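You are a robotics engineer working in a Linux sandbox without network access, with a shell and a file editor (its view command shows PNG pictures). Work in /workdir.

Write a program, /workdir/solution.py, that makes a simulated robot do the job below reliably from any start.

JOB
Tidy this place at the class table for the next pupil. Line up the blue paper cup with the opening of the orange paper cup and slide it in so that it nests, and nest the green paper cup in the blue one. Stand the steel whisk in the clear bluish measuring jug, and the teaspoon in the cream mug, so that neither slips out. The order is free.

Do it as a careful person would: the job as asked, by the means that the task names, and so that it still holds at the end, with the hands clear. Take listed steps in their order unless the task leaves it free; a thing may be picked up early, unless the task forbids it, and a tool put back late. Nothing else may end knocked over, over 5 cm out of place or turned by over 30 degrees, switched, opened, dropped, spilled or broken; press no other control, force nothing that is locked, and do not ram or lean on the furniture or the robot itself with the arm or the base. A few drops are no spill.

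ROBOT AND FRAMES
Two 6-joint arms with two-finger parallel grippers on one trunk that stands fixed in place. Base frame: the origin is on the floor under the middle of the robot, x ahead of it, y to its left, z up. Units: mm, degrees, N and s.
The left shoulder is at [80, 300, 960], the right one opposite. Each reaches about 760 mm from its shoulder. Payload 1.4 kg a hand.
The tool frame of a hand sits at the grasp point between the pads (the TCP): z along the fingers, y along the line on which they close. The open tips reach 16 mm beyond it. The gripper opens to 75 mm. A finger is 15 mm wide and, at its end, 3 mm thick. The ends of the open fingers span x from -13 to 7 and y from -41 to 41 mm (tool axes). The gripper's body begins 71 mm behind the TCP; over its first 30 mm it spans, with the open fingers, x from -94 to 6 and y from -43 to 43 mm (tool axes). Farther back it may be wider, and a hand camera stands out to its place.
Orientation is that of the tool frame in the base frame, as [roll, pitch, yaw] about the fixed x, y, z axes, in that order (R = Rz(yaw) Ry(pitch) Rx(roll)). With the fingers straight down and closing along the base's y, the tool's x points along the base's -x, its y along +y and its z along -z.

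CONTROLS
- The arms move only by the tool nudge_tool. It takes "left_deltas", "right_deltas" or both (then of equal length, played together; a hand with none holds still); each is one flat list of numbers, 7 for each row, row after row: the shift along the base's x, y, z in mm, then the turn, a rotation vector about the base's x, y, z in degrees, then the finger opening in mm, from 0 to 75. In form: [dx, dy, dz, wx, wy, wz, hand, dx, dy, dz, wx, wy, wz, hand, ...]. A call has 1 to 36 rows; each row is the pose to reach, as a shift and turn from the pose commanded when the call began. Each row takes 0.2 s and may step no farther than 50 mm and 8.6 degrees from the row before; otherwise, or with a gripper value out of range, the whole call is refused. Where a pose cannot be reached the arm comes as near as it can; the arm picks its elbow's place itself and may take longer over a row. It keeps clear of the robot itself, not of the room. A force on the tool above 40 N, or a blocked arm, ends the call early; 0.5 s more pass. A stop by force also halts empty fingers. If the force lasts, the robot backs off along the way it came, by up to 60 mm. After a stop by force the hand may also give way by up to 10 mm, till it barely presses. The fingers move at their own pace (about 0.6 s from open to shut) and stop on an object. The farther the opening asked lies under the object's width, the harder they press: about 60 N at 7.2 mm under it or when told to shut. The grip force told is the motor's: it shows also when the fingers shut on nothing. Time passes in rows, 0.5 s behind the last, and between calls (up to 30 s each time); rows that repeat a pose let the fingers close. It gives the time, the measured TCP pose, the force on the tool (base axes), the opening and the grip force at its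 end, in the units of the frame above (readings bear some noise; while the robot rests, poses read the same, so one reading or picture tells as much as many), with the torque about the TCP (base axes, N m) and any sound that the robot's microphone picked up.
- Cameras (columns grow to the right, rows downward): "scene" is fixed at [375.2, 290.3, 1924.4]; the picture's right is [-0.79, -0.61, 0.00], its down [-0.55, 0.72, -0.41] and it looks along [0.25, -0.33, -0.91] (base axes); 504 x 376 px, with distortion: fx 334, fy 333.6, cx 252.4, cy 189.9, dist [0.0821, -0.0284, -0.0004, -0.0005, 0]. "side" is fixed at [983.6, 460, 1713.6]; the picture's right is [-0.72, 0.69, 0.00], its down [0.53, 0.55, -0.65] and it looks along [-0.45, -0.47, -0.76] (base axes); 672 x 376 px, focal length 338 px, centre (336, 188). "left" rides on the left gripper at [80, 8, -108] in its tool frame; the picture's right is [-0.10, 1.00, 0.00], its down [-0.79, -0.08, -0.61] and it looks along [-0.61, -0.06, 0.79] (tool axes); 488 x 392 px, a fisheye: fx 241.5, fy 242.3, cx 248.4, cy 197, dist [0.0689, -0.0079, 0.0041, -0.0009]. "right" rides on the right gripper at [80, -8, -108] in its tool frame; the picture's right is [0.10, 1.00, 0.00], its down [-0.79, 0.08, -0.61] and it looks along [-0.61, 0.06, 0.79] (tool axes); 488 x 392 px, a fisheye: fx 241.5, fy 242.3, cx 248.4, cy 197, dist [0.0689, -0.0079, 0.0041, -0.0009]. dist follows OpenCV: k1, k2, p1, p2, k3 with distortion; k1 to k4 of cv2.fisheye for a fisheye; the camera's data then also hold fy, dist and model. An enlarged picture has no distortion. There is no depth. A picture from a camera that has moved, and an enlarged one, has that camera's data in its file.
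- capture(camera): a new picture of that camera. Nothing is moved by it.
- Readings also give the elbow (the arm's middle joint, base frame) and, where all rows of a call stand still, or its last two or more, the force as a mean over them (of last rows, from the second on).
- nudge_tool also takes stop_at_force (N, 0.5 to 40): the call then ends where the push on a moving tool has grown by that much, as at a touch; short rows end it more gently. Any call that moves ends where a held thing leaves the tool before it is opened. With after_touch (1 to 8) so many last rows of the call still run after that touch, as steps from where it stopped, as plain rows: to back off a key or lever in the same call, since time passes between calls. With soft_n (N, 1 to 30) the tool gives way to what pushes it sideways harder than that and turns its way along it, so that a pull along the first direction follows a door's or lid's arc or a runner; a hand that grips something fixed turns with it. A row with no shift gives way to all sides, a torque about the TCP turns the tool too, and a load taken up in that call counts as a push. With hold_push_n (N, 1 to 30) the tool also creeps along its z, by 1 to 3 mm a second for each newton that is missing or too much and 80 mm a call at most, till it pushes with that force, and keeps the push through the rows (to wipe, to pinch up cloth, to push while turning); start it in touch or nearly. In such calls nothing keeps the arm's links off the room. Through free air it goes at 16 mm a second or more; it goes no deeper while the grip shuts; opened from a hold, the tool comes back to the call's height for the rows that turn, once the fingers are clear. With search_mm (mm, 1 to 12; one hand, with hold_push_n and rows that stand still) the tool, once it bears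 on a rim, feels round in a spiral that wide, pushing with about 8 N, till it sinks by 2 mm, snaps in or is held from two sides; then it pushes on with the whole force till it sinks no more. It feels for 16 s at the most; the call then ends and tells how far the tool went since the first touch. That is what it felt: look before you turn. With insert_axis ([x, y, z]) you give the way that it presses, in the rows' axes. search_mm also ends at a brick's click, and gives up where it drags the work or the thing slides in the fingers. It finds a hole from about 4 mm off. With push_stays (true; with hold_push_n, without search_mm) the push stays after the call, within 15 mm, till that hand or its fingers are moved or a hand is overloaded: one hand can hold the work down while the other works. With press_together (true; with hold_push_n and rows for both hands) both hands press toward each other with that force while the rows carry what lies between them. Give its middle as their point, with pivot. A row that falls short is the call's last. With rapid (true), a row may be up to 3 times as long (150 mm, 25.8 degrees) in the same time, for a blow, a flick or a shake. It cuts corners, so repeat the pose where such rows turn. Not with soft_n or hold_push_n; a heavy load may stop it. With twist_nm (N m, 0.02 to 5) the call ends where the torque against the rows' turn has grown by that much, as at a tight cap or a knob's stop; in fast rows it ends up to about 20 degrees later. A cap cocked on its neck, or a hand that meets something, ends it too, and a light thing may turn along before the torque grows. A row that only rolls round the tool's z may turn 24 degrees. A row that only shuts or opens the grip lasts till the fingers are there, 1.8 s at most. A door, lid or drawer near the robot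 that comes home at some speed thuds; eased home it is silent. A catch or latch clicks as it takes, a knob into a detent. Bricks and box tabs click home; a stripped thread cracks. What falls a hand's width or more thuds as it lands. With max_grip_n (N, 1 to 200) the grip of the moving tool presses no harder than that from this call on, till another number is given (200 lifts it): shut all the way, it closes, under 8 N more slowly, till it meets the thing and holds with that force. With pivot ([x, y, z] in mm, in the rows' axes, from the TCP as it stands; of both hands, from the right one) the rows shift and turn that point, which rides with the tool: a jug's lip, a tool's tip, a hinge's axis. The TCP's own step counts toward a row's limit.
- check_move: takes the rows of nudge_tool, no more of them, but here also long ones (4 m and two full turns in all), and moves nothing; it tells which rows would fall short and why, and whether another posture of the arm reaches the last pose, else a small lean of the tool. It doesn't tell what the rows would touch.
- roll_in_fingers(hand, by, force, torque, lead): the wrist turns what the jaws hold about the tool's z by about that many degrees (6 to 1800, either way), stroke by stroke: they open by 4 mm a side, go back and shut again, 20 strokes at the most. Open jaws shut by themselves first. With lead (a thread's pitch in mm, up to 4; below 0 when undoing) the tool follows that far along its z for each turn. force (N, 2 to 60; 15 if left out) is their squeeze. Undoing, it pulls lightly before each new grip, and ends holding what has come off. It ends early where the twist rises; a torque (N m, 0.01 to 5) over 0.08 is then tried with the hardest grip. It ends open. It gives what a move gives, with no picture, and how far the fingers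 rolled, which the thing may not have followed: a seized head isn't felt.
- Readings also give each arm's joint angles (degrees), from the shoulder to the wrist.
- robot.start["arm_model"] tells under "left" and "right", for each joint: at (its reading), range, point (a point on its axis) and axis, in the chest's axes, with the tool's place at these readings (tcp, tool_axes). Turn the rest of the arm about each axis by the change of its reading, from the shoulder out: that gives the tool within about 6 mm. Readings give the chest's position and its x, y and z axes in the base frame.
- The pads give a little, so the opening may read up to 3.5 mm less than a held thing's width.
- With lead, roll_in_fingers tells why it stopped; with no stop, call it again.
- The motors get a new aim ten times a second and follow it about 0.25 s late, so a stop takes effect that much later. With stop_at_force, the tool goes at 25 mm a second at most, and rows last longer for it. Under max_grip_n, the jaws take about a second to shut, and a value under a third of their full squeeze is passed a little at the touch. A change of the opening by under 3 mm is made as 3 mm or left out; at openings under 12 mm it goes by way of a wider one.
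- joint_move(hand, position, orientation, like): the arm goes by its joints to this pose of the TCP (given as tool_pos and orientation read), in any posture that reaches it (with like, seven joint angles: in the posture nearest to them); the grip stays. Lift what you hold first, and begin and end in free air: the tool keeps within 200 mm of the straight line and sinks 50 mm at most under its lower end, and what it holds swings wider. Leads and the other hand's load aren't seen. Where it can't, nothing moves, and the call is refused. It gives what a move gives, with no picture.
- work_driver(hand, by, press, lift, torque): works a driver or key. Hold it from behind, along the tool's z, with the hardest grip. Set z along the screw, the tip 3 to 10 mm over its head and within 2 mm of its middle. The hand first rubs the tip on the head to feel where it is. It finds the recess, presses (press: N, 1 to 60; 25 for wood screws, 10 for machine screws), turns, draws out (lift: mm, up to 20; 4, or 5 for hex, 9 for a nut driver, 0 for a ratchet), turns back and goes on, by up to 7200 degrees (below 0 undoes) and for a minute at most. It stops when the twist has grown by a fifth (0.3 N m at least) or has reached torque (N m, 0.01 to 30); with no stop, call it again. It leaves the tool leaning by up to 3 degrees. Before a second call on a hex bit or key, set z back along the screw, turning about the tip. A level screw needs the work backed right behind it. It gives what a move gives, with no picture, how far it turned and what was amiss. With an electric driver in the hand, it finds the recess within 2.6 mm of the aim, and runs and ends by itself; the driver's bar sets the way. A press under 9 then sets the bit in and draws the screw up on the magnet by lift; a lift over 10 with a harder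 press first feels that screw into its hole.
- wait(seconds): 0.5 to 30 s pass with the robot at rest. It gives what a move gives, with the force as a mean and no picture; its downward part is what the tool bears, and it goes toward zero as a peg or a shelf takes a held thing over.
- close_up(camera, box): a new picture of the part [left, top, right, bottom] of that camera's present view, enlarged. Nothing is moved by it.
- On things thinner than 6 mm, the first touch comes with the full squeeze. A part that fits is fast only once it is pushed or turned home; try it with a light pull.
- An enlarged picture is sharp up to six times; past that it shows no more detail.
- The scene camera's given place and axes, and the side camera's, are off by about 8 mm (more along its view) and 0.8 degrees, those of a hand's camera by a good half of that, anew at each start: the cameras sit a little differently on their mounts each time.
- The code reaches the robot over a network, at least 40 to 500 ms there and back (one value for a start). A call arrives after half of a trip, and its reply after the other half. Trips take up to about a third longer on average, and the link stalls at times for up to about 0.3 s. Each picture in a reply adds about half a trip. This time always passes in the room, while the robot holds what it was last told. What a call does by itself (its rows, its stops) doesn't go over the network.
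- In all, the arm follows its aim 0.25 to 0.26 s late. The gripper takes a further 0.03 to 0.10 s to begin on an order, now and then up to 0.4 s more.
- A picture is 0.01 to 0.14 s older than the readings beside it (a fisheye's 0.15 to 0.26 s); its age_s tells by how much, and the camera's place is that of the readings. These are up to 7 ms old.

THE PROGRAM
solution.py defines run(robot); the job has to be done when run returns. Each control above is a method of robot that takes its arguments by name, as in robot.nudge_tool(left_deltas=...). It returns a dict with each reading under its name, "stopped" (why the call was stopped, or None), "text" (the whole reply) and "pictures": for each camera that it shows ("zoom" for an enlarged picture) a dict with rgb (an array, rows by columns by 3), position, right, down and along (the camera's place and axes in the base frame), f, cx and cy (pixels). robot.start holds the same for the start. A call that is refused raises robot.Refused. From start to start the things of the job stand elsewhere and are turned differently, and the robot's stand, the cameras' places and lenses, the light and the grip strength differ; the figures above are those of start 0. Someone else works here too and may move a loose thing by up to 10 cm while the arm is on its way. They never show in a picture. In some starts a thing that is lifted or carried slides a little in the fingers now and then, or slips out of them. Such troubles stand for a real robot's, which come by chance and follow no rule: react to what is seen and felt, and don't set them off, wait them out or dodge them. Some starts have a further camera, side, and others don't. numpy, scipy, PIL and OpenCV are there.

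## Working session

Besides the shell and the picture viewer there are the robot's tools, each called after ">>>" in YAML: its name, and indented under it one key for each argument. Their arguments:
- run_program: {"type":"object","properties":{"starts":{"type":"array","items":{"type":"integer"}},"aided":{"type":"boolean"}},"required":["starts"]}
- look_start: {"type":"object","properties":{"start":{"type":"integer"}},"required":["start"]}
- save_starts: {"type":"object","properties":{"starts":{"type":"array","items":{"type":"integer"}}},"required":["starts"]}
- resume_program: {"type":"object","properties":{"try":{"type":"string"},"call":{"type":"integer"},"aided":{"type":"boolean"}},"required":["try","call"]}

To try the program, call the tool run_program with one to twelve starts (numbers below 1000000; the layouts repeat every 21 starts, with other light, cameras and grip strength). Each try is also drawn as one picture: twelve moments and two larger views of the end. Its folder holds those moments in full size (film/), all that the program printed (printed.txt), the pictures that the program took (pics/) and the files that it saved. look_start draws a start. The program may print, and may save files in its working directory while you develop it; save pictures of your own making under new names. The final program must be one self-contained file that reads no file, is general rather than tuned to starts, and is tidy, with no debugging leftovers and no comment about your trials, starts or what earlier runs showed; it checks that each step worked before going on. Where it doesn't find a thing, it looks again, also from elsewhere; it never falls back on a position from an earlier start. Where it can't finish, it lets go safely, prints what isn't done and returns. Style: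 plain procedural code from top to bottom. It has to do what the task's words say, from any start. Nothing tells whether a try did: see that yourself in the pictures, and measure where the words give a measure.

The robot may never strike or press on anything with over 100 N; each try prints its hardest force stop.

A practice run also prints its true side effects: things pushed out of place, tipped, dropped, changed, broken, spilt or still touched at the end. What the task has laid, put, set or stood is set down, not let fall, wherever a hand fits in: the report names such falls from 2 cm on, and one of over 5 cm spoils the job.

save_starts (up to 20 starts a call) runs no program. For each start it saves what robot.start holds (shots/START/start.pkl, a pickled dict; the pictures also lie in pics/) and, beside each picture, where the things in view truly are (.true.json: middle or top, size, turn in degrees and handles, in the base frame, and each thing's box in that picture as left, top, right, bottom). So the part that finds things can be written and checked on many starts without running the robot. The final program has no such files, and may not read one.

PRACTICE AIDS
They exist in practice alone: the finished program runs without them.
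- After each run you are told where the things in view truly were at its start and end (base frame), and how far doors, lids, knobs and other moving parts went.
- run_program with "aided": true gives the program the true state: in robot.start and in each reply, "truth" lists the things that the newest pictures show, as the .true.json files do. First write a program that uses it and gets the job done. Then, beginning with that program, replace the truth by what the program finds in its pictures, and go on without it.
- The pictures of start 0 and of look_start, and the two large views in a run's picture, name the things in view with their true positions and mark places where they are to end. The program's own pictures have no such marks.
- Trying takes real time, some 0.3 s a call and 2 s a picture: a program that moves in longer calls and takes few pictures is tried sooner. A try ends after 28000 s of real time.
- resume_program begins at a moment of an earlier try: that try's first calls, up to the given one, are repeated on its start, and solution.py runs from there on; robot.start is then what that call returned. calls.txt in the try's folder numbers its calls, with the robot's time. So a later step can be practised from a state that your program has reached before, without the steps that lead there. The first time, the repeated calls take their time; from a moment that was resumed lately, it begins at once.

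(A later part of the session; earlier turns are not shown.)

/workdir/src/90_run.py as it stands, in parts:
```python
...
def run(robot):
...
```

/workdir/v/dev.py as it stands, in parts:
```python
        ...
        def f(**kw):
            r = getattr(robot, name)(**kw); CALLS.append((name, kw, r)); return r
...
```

View /tmp/a.png

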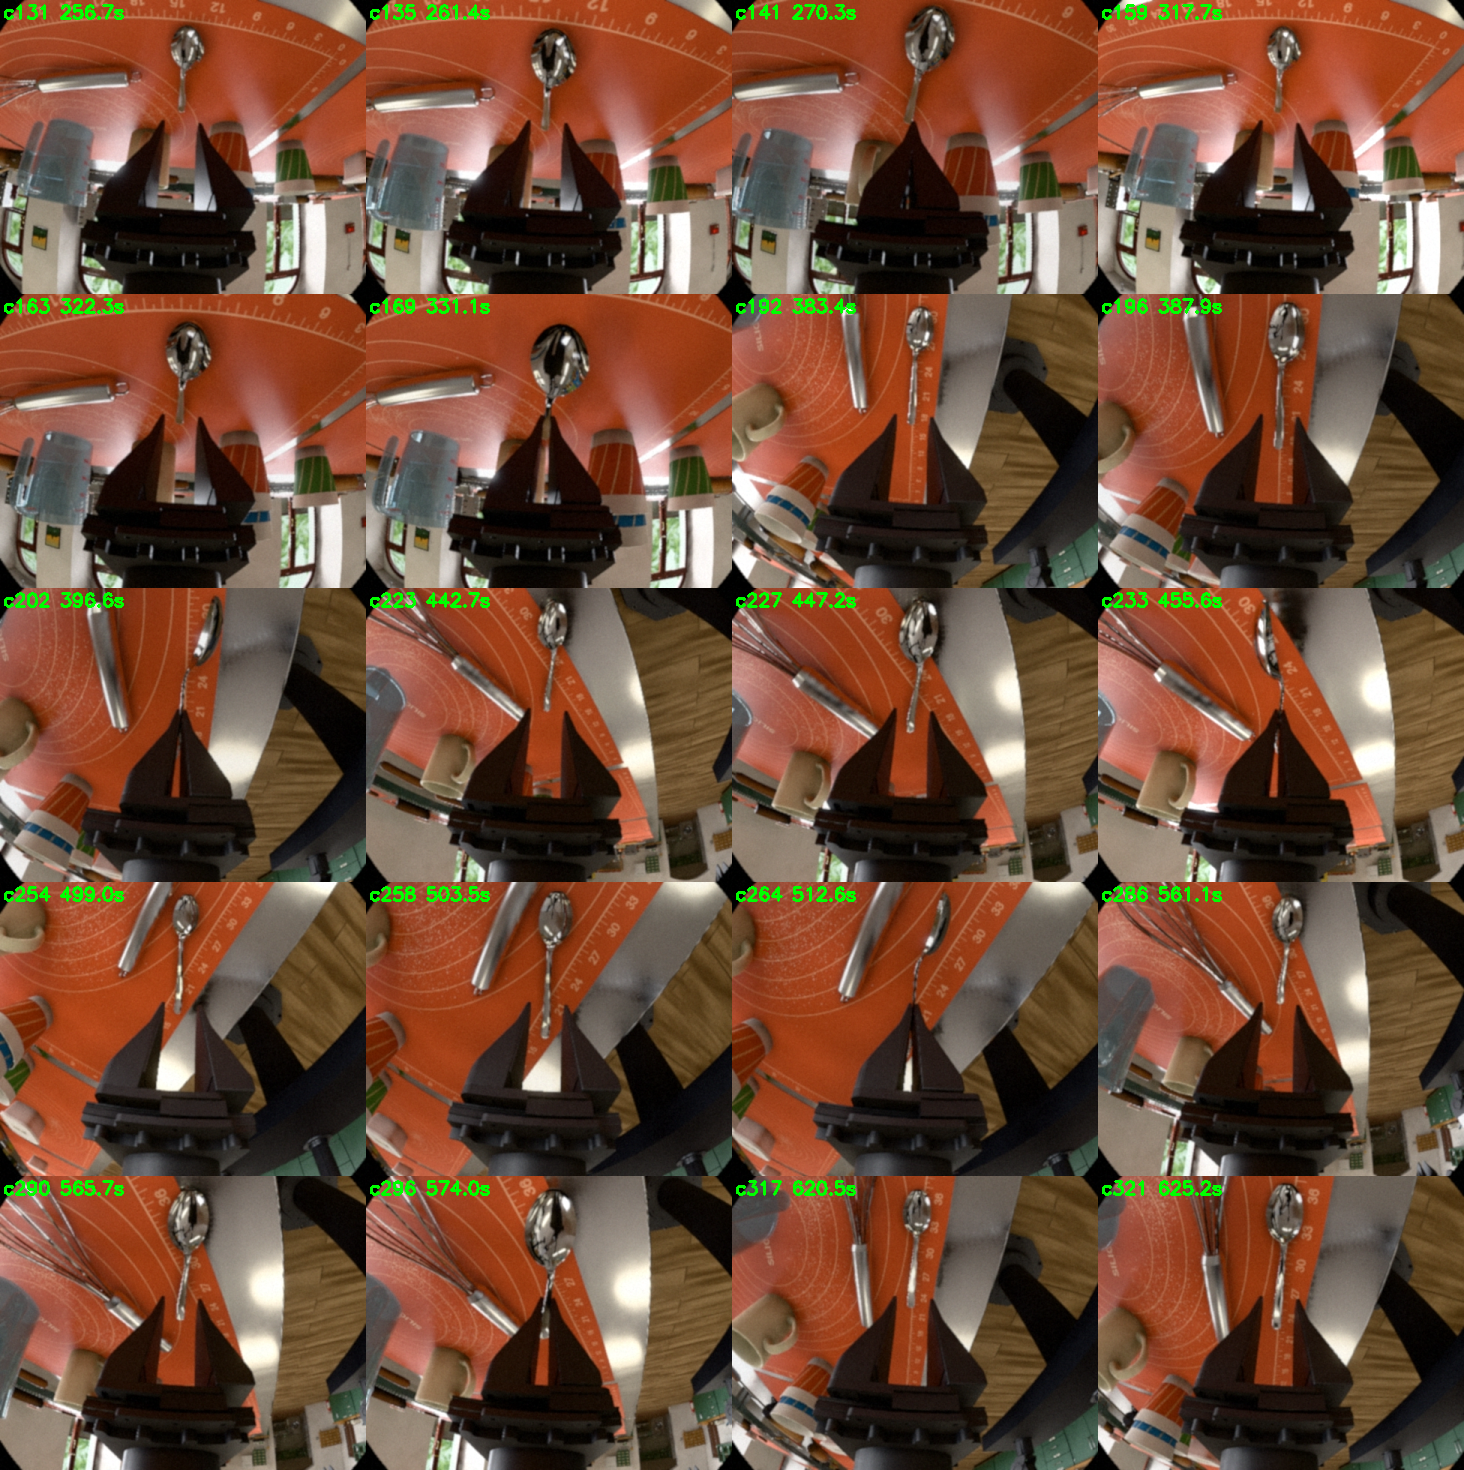

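View /tmp/b.png

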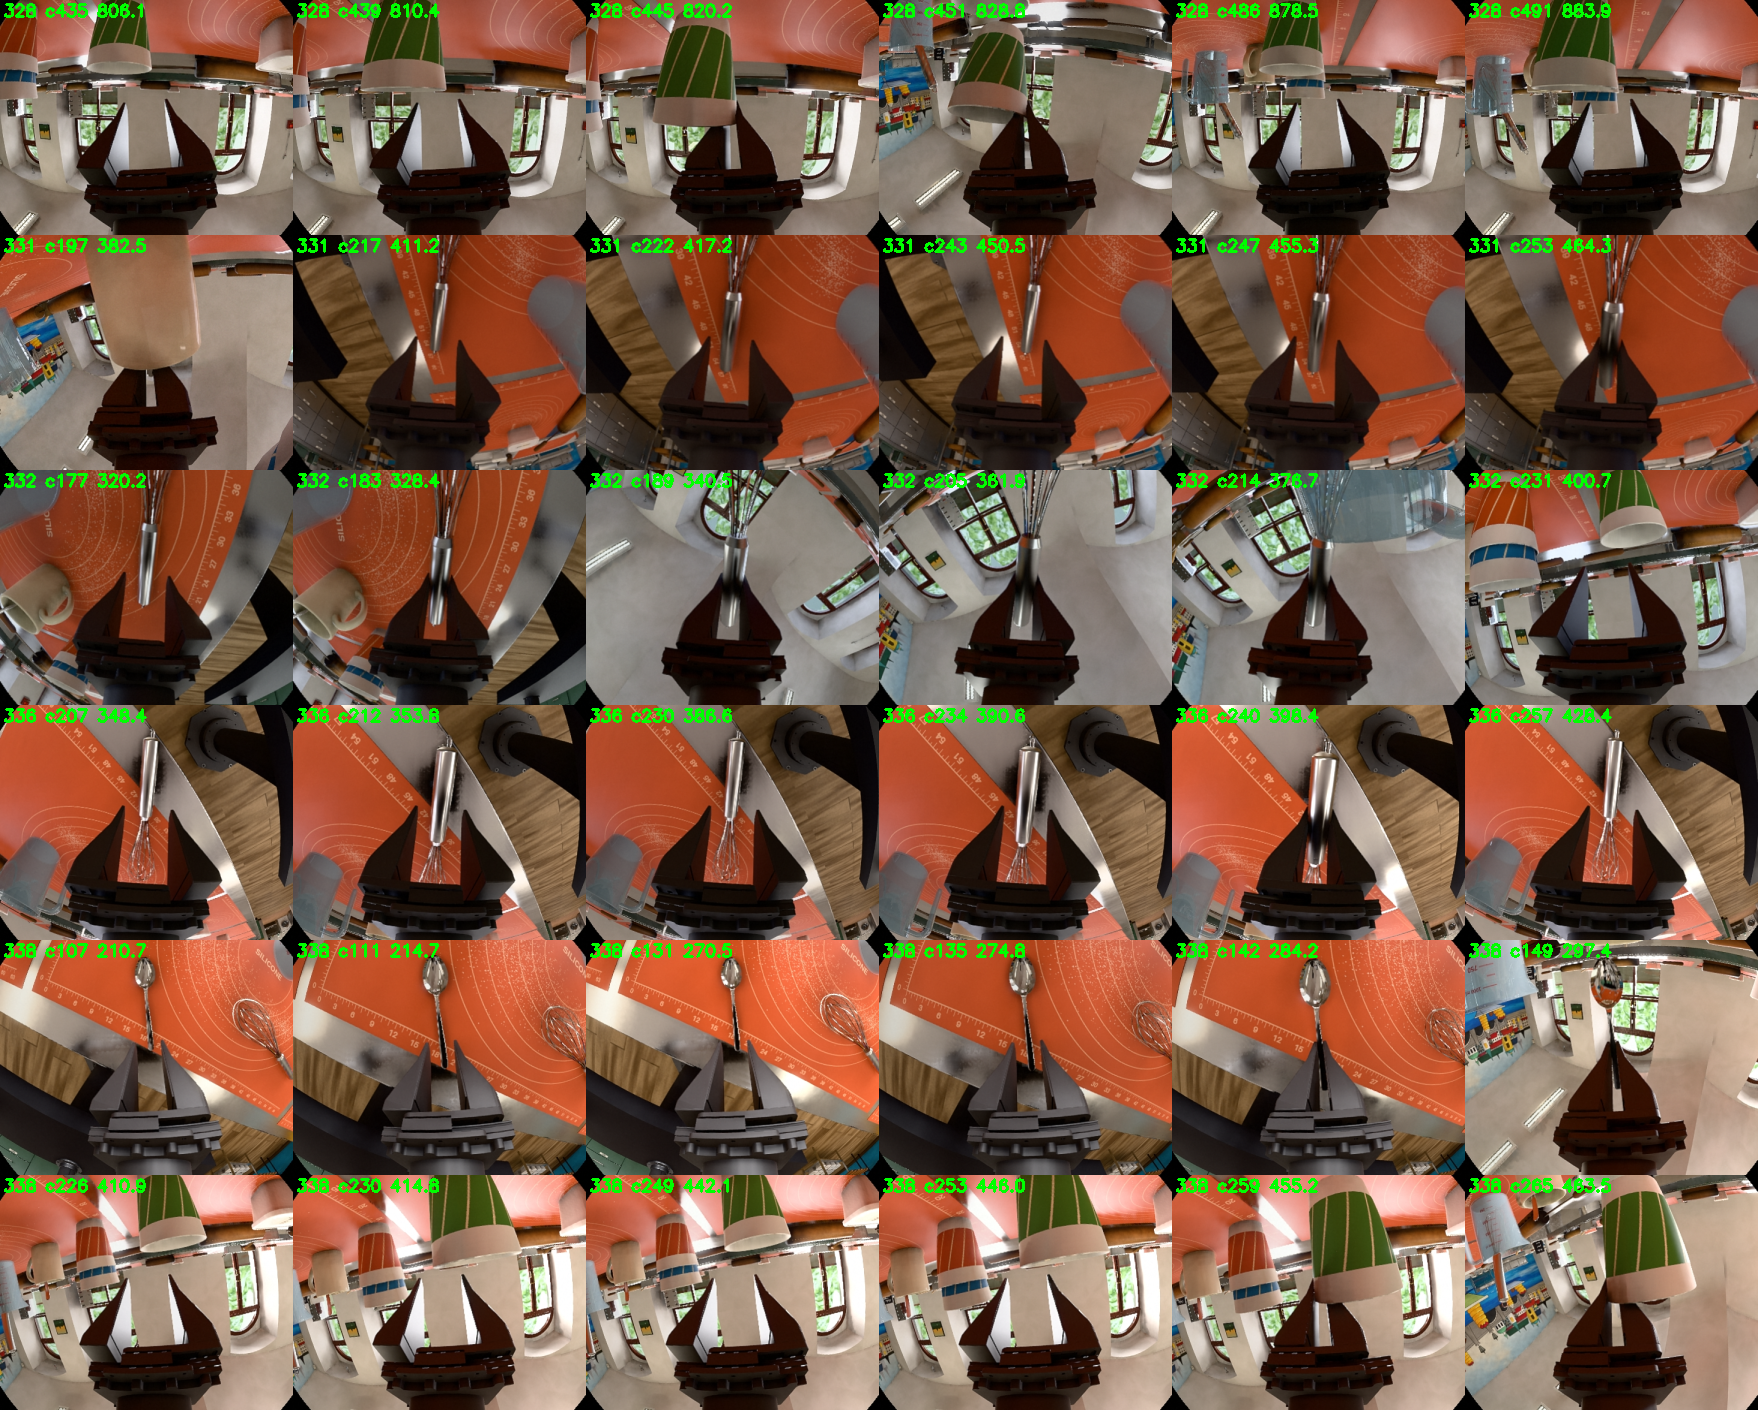

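```bash
cd /workdir && python - <<'EOF'
import cv2,numpy as np,glob,itertools
ims=[]
for d in sorted(glob.glob('runs/05[23]_*')):
    if d.endswith('328'): continue
    calls=[l.split() for l in open(d+'/calls.txt')]
    sur=[int(g[0][0]) for k,g in ((k,list(g)) for k,g in itertools.groupby(calls,key=lambda c:c[3])) if k=='close_up' and len(g)>=4]
    caps=[c for c in calls if c[3]=='capture']
    fs=[f for f in sorted(glob.glob(d+'/pics/*.png')) if f.endswith(('left.png','right.png'))][-len(caps):]
    for a,b in zip(sur[1:],sur[2:]):
        idx=[i for i,c in enumerate(caps) if a<int(c[0])<b]
        if len(idx)==3:
            im=cv2.imread(fs[idx[-1]])[0:270,140:360].copy(); cv2.putText(im,f"{d[-3:]} c{caps[idx[-1]][0]}",(3,16),0,0.55,(0,255,0),2); ims.append(im)
ims+=[ims[0]*0]*(-len(ims)%8)
cv2.imwrite('/tmp/a.png',np.vstack([np.hstack(ims[i:i+8]) for i in range(0,len(ims),8)]))
EOF
cmp solution.py runs/053_start338/solution.py && cmp solution.py runs/052_start315/solution.py && echo identical; grep -n -i -E 'open\(|pickle|truth|trial|start [0-9]|debug' solution.py
```

```text
identical
```

View /tmp/a.png

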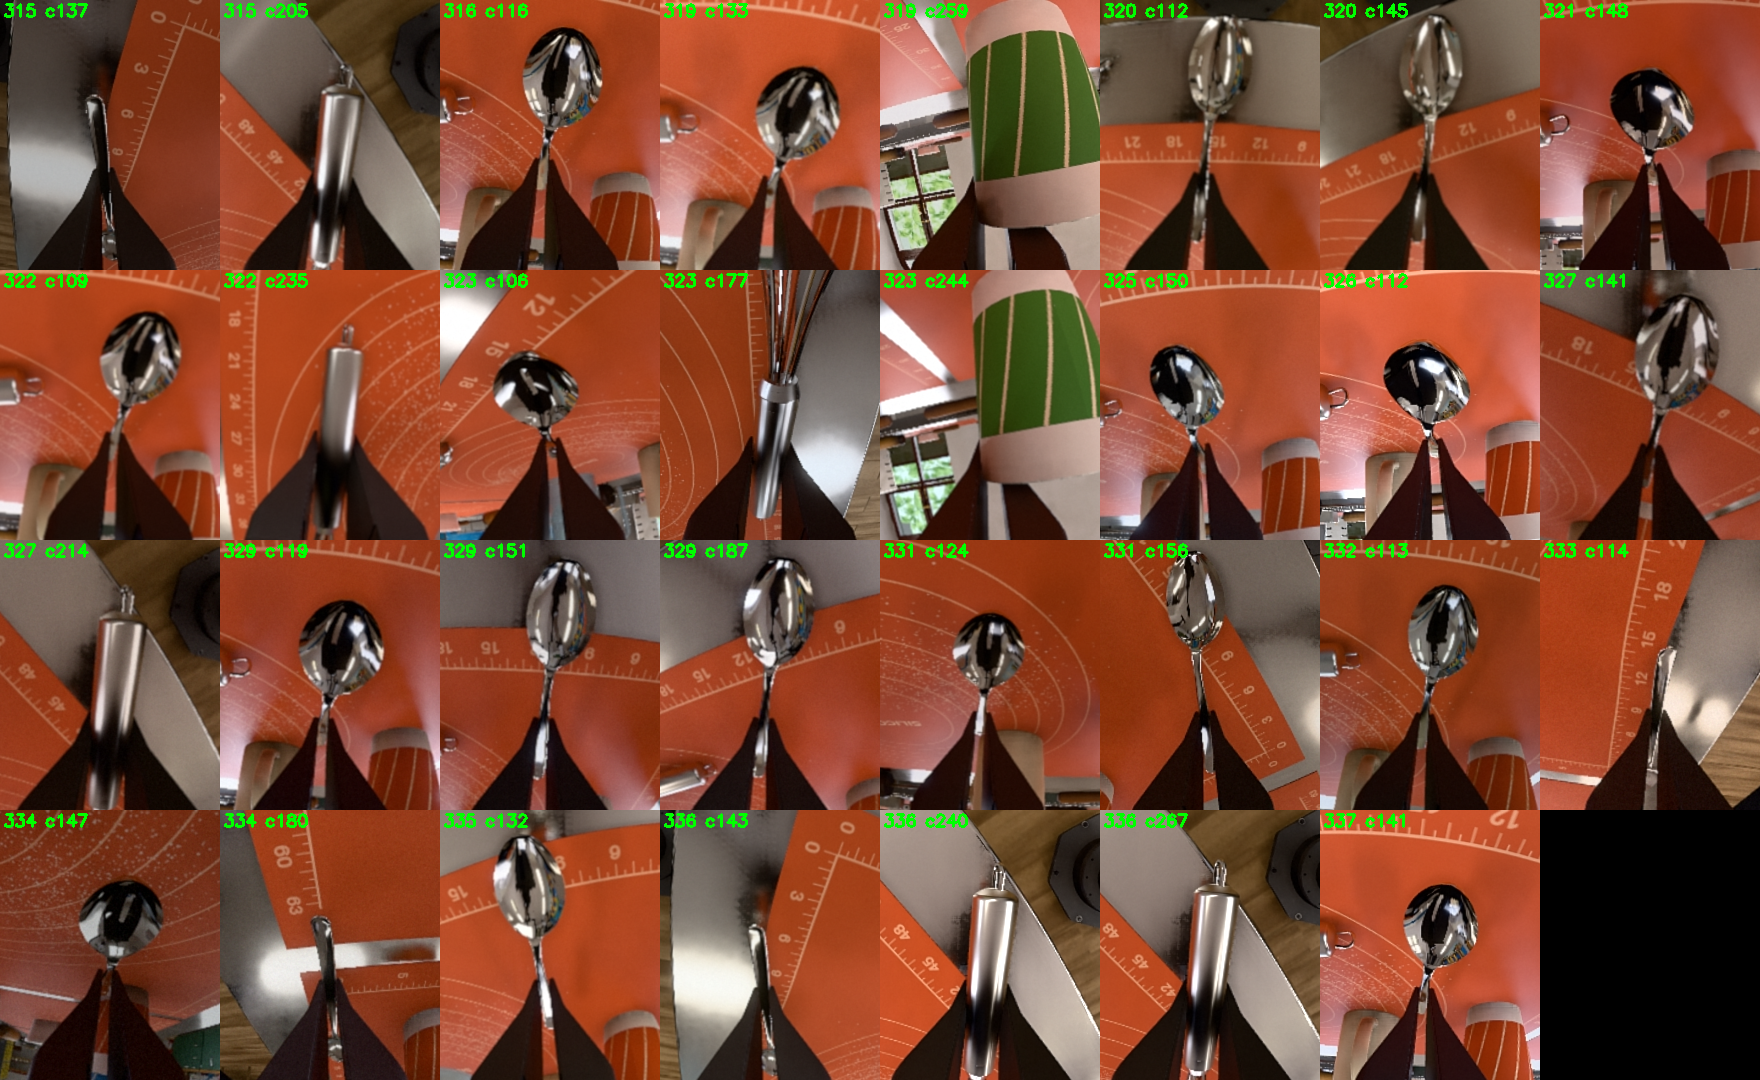

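```bash
cd /workdir && for x in "052_start319 256 276" "052_start323 241 260" "053_start336 237 256" "053_start336 209 228" "053_start331 219 240" "053_start338 108 128" "053_start338 227 246"; do set -- $x; echo -n "$1: "; awk -v a=$2 -v b=$3 '$1>=a && $1<=b {printf "%s:%s ",$2,substr($4,1,2)}' runs/$1/calls.txt; echo; done; python - <<'EOF'
import cv2,numpy as np,glob
def row(run,c0):
    fs=[f for f in sorted(glob.glob(f'runs/{run}/pics/*.png')) if f.endswith(('left.png','right.png'))]
    caps=[c for c in (l.split() for l in open(f'runs/{run}/calls.txt')) if c[3]=='capture']; fs=fs[-len(caps):]; out=[]
    k=[int(c[0]) for c in caps].index(c0)
    for i in range(k-2,k+4):
        im=cv2.resize(cv2.imread(fs[i]),(293,235),interpolation=cv2.INTER_AREA); cv2.putText(im,f"{run[-3:]} c{caps[i][0]} {caps[i][1]}",(3,16),0,0.55,(0,255,0),2); out.append(im)
    return np.hstack(out)
cv2.imwrite('/tmp/b.png',np.vstack([row('052_start319',259),row('052_start323',244),row('053_start336',240)]))
EOF
```

```text
052_start319: 445.5:nu 447.6:nu 448.8:wa 449.2:ca 449.6:cl 452.5:nu 454.3:nu 458.8:nu 460.4:nu 461.5:jo 461.8:cl 462.2:cl 462.7:cl 463.1:cl 463.6:cl 464.0:cl 464.4:cl 464.9:cl 465.3:cl 465.8:cl 466.2:cl 
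052_start323: 457.2:nu 459.6:nu 460.9:wa 461.2:ca 461.7:cl 464.5:nu 466.3:nu 470.2:nu 471.2:jo 471.5:cl 472.0:cl 472.4:cl 472.9:cl 473.3:cl 473.7:cl 482.3:nu 483.6:wa 483.9:ca 484.4:cl 486.8:nu 
053_start336: 395.1:nu 397.1:nu 398.3:wa 398.4:ca 398.7:cl 403.6:nu 405.1:nu 409.2:nu 410.0:jo 410.2:cl 410.4:cl 410.7:cl 410.9:cl 411.2:cl 411.4:cl 411.7:cl 411.9:cl 412.2:cl 427.1:nu 428.3:wa 
053_start336: 351.2:nu 352.5:nu 353.6:wa 353.8:ca 354.1:cl 356.3:nu 358.4:nu 361.0:nu 365.2:nu 366.0:jo 366.2:cl 366.5:cl 366.8:cl 367.0:cl 367.3:cl 367.5:cl 367.8:cl 368.0:cl 368.3:cl 385.3:nu 
053_start331: 414.3:nu 415.6:nu 416.9:wa 417.2:ca 417.6:cl 420.1:nu 421.3:nu 423.6:nu 426.7:nu 428.3:nu 431.4:nu 432.4:jo 432.7:cl 433.1:cl 433.6:cl 434.1:cl 434.5:cl 435.0:cl 435.4:cl 435.9:cl 436.3:cl 436.8:cl 
053_start338: 211.0:cl 213.4:nu 214.6:wa 214.7:ca 215.0:cl 217.3:nu 219.2:nu 221.2:nu 225.6:nu 228.5:nu 229.4:jo 229.6:cl 229.9:cl 230.1:cl 230.4:cl 230.7:cl 231.0:cl 231.3:cl 231.6:cl 231.8:cl 266.2:nu 
053_start338: 411.2:cl 413.4:nu 414.6:wa 414.8:ca 415.1:cl 417.1:nu 420.8:nu 423.1:nu 424.9:nu 428.6:nu 429.5:jo 429.7:cl 430.0:cl 430.3:cl 430.6:cl 430.9:cl 431.1:cl 431.4:cl 431.7:cl 432.0:cl 
```

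View /tmp/b.png

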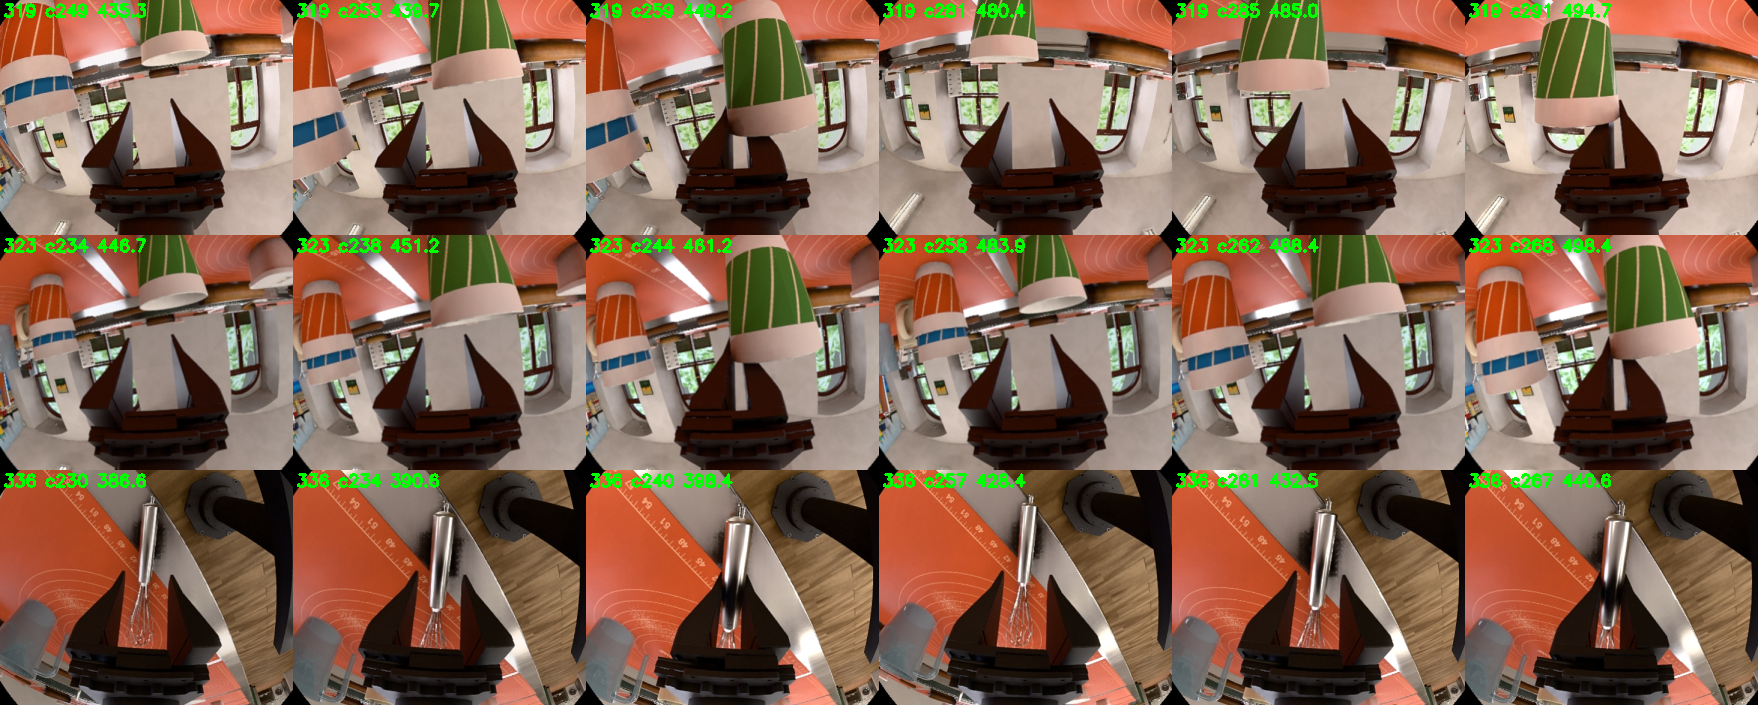

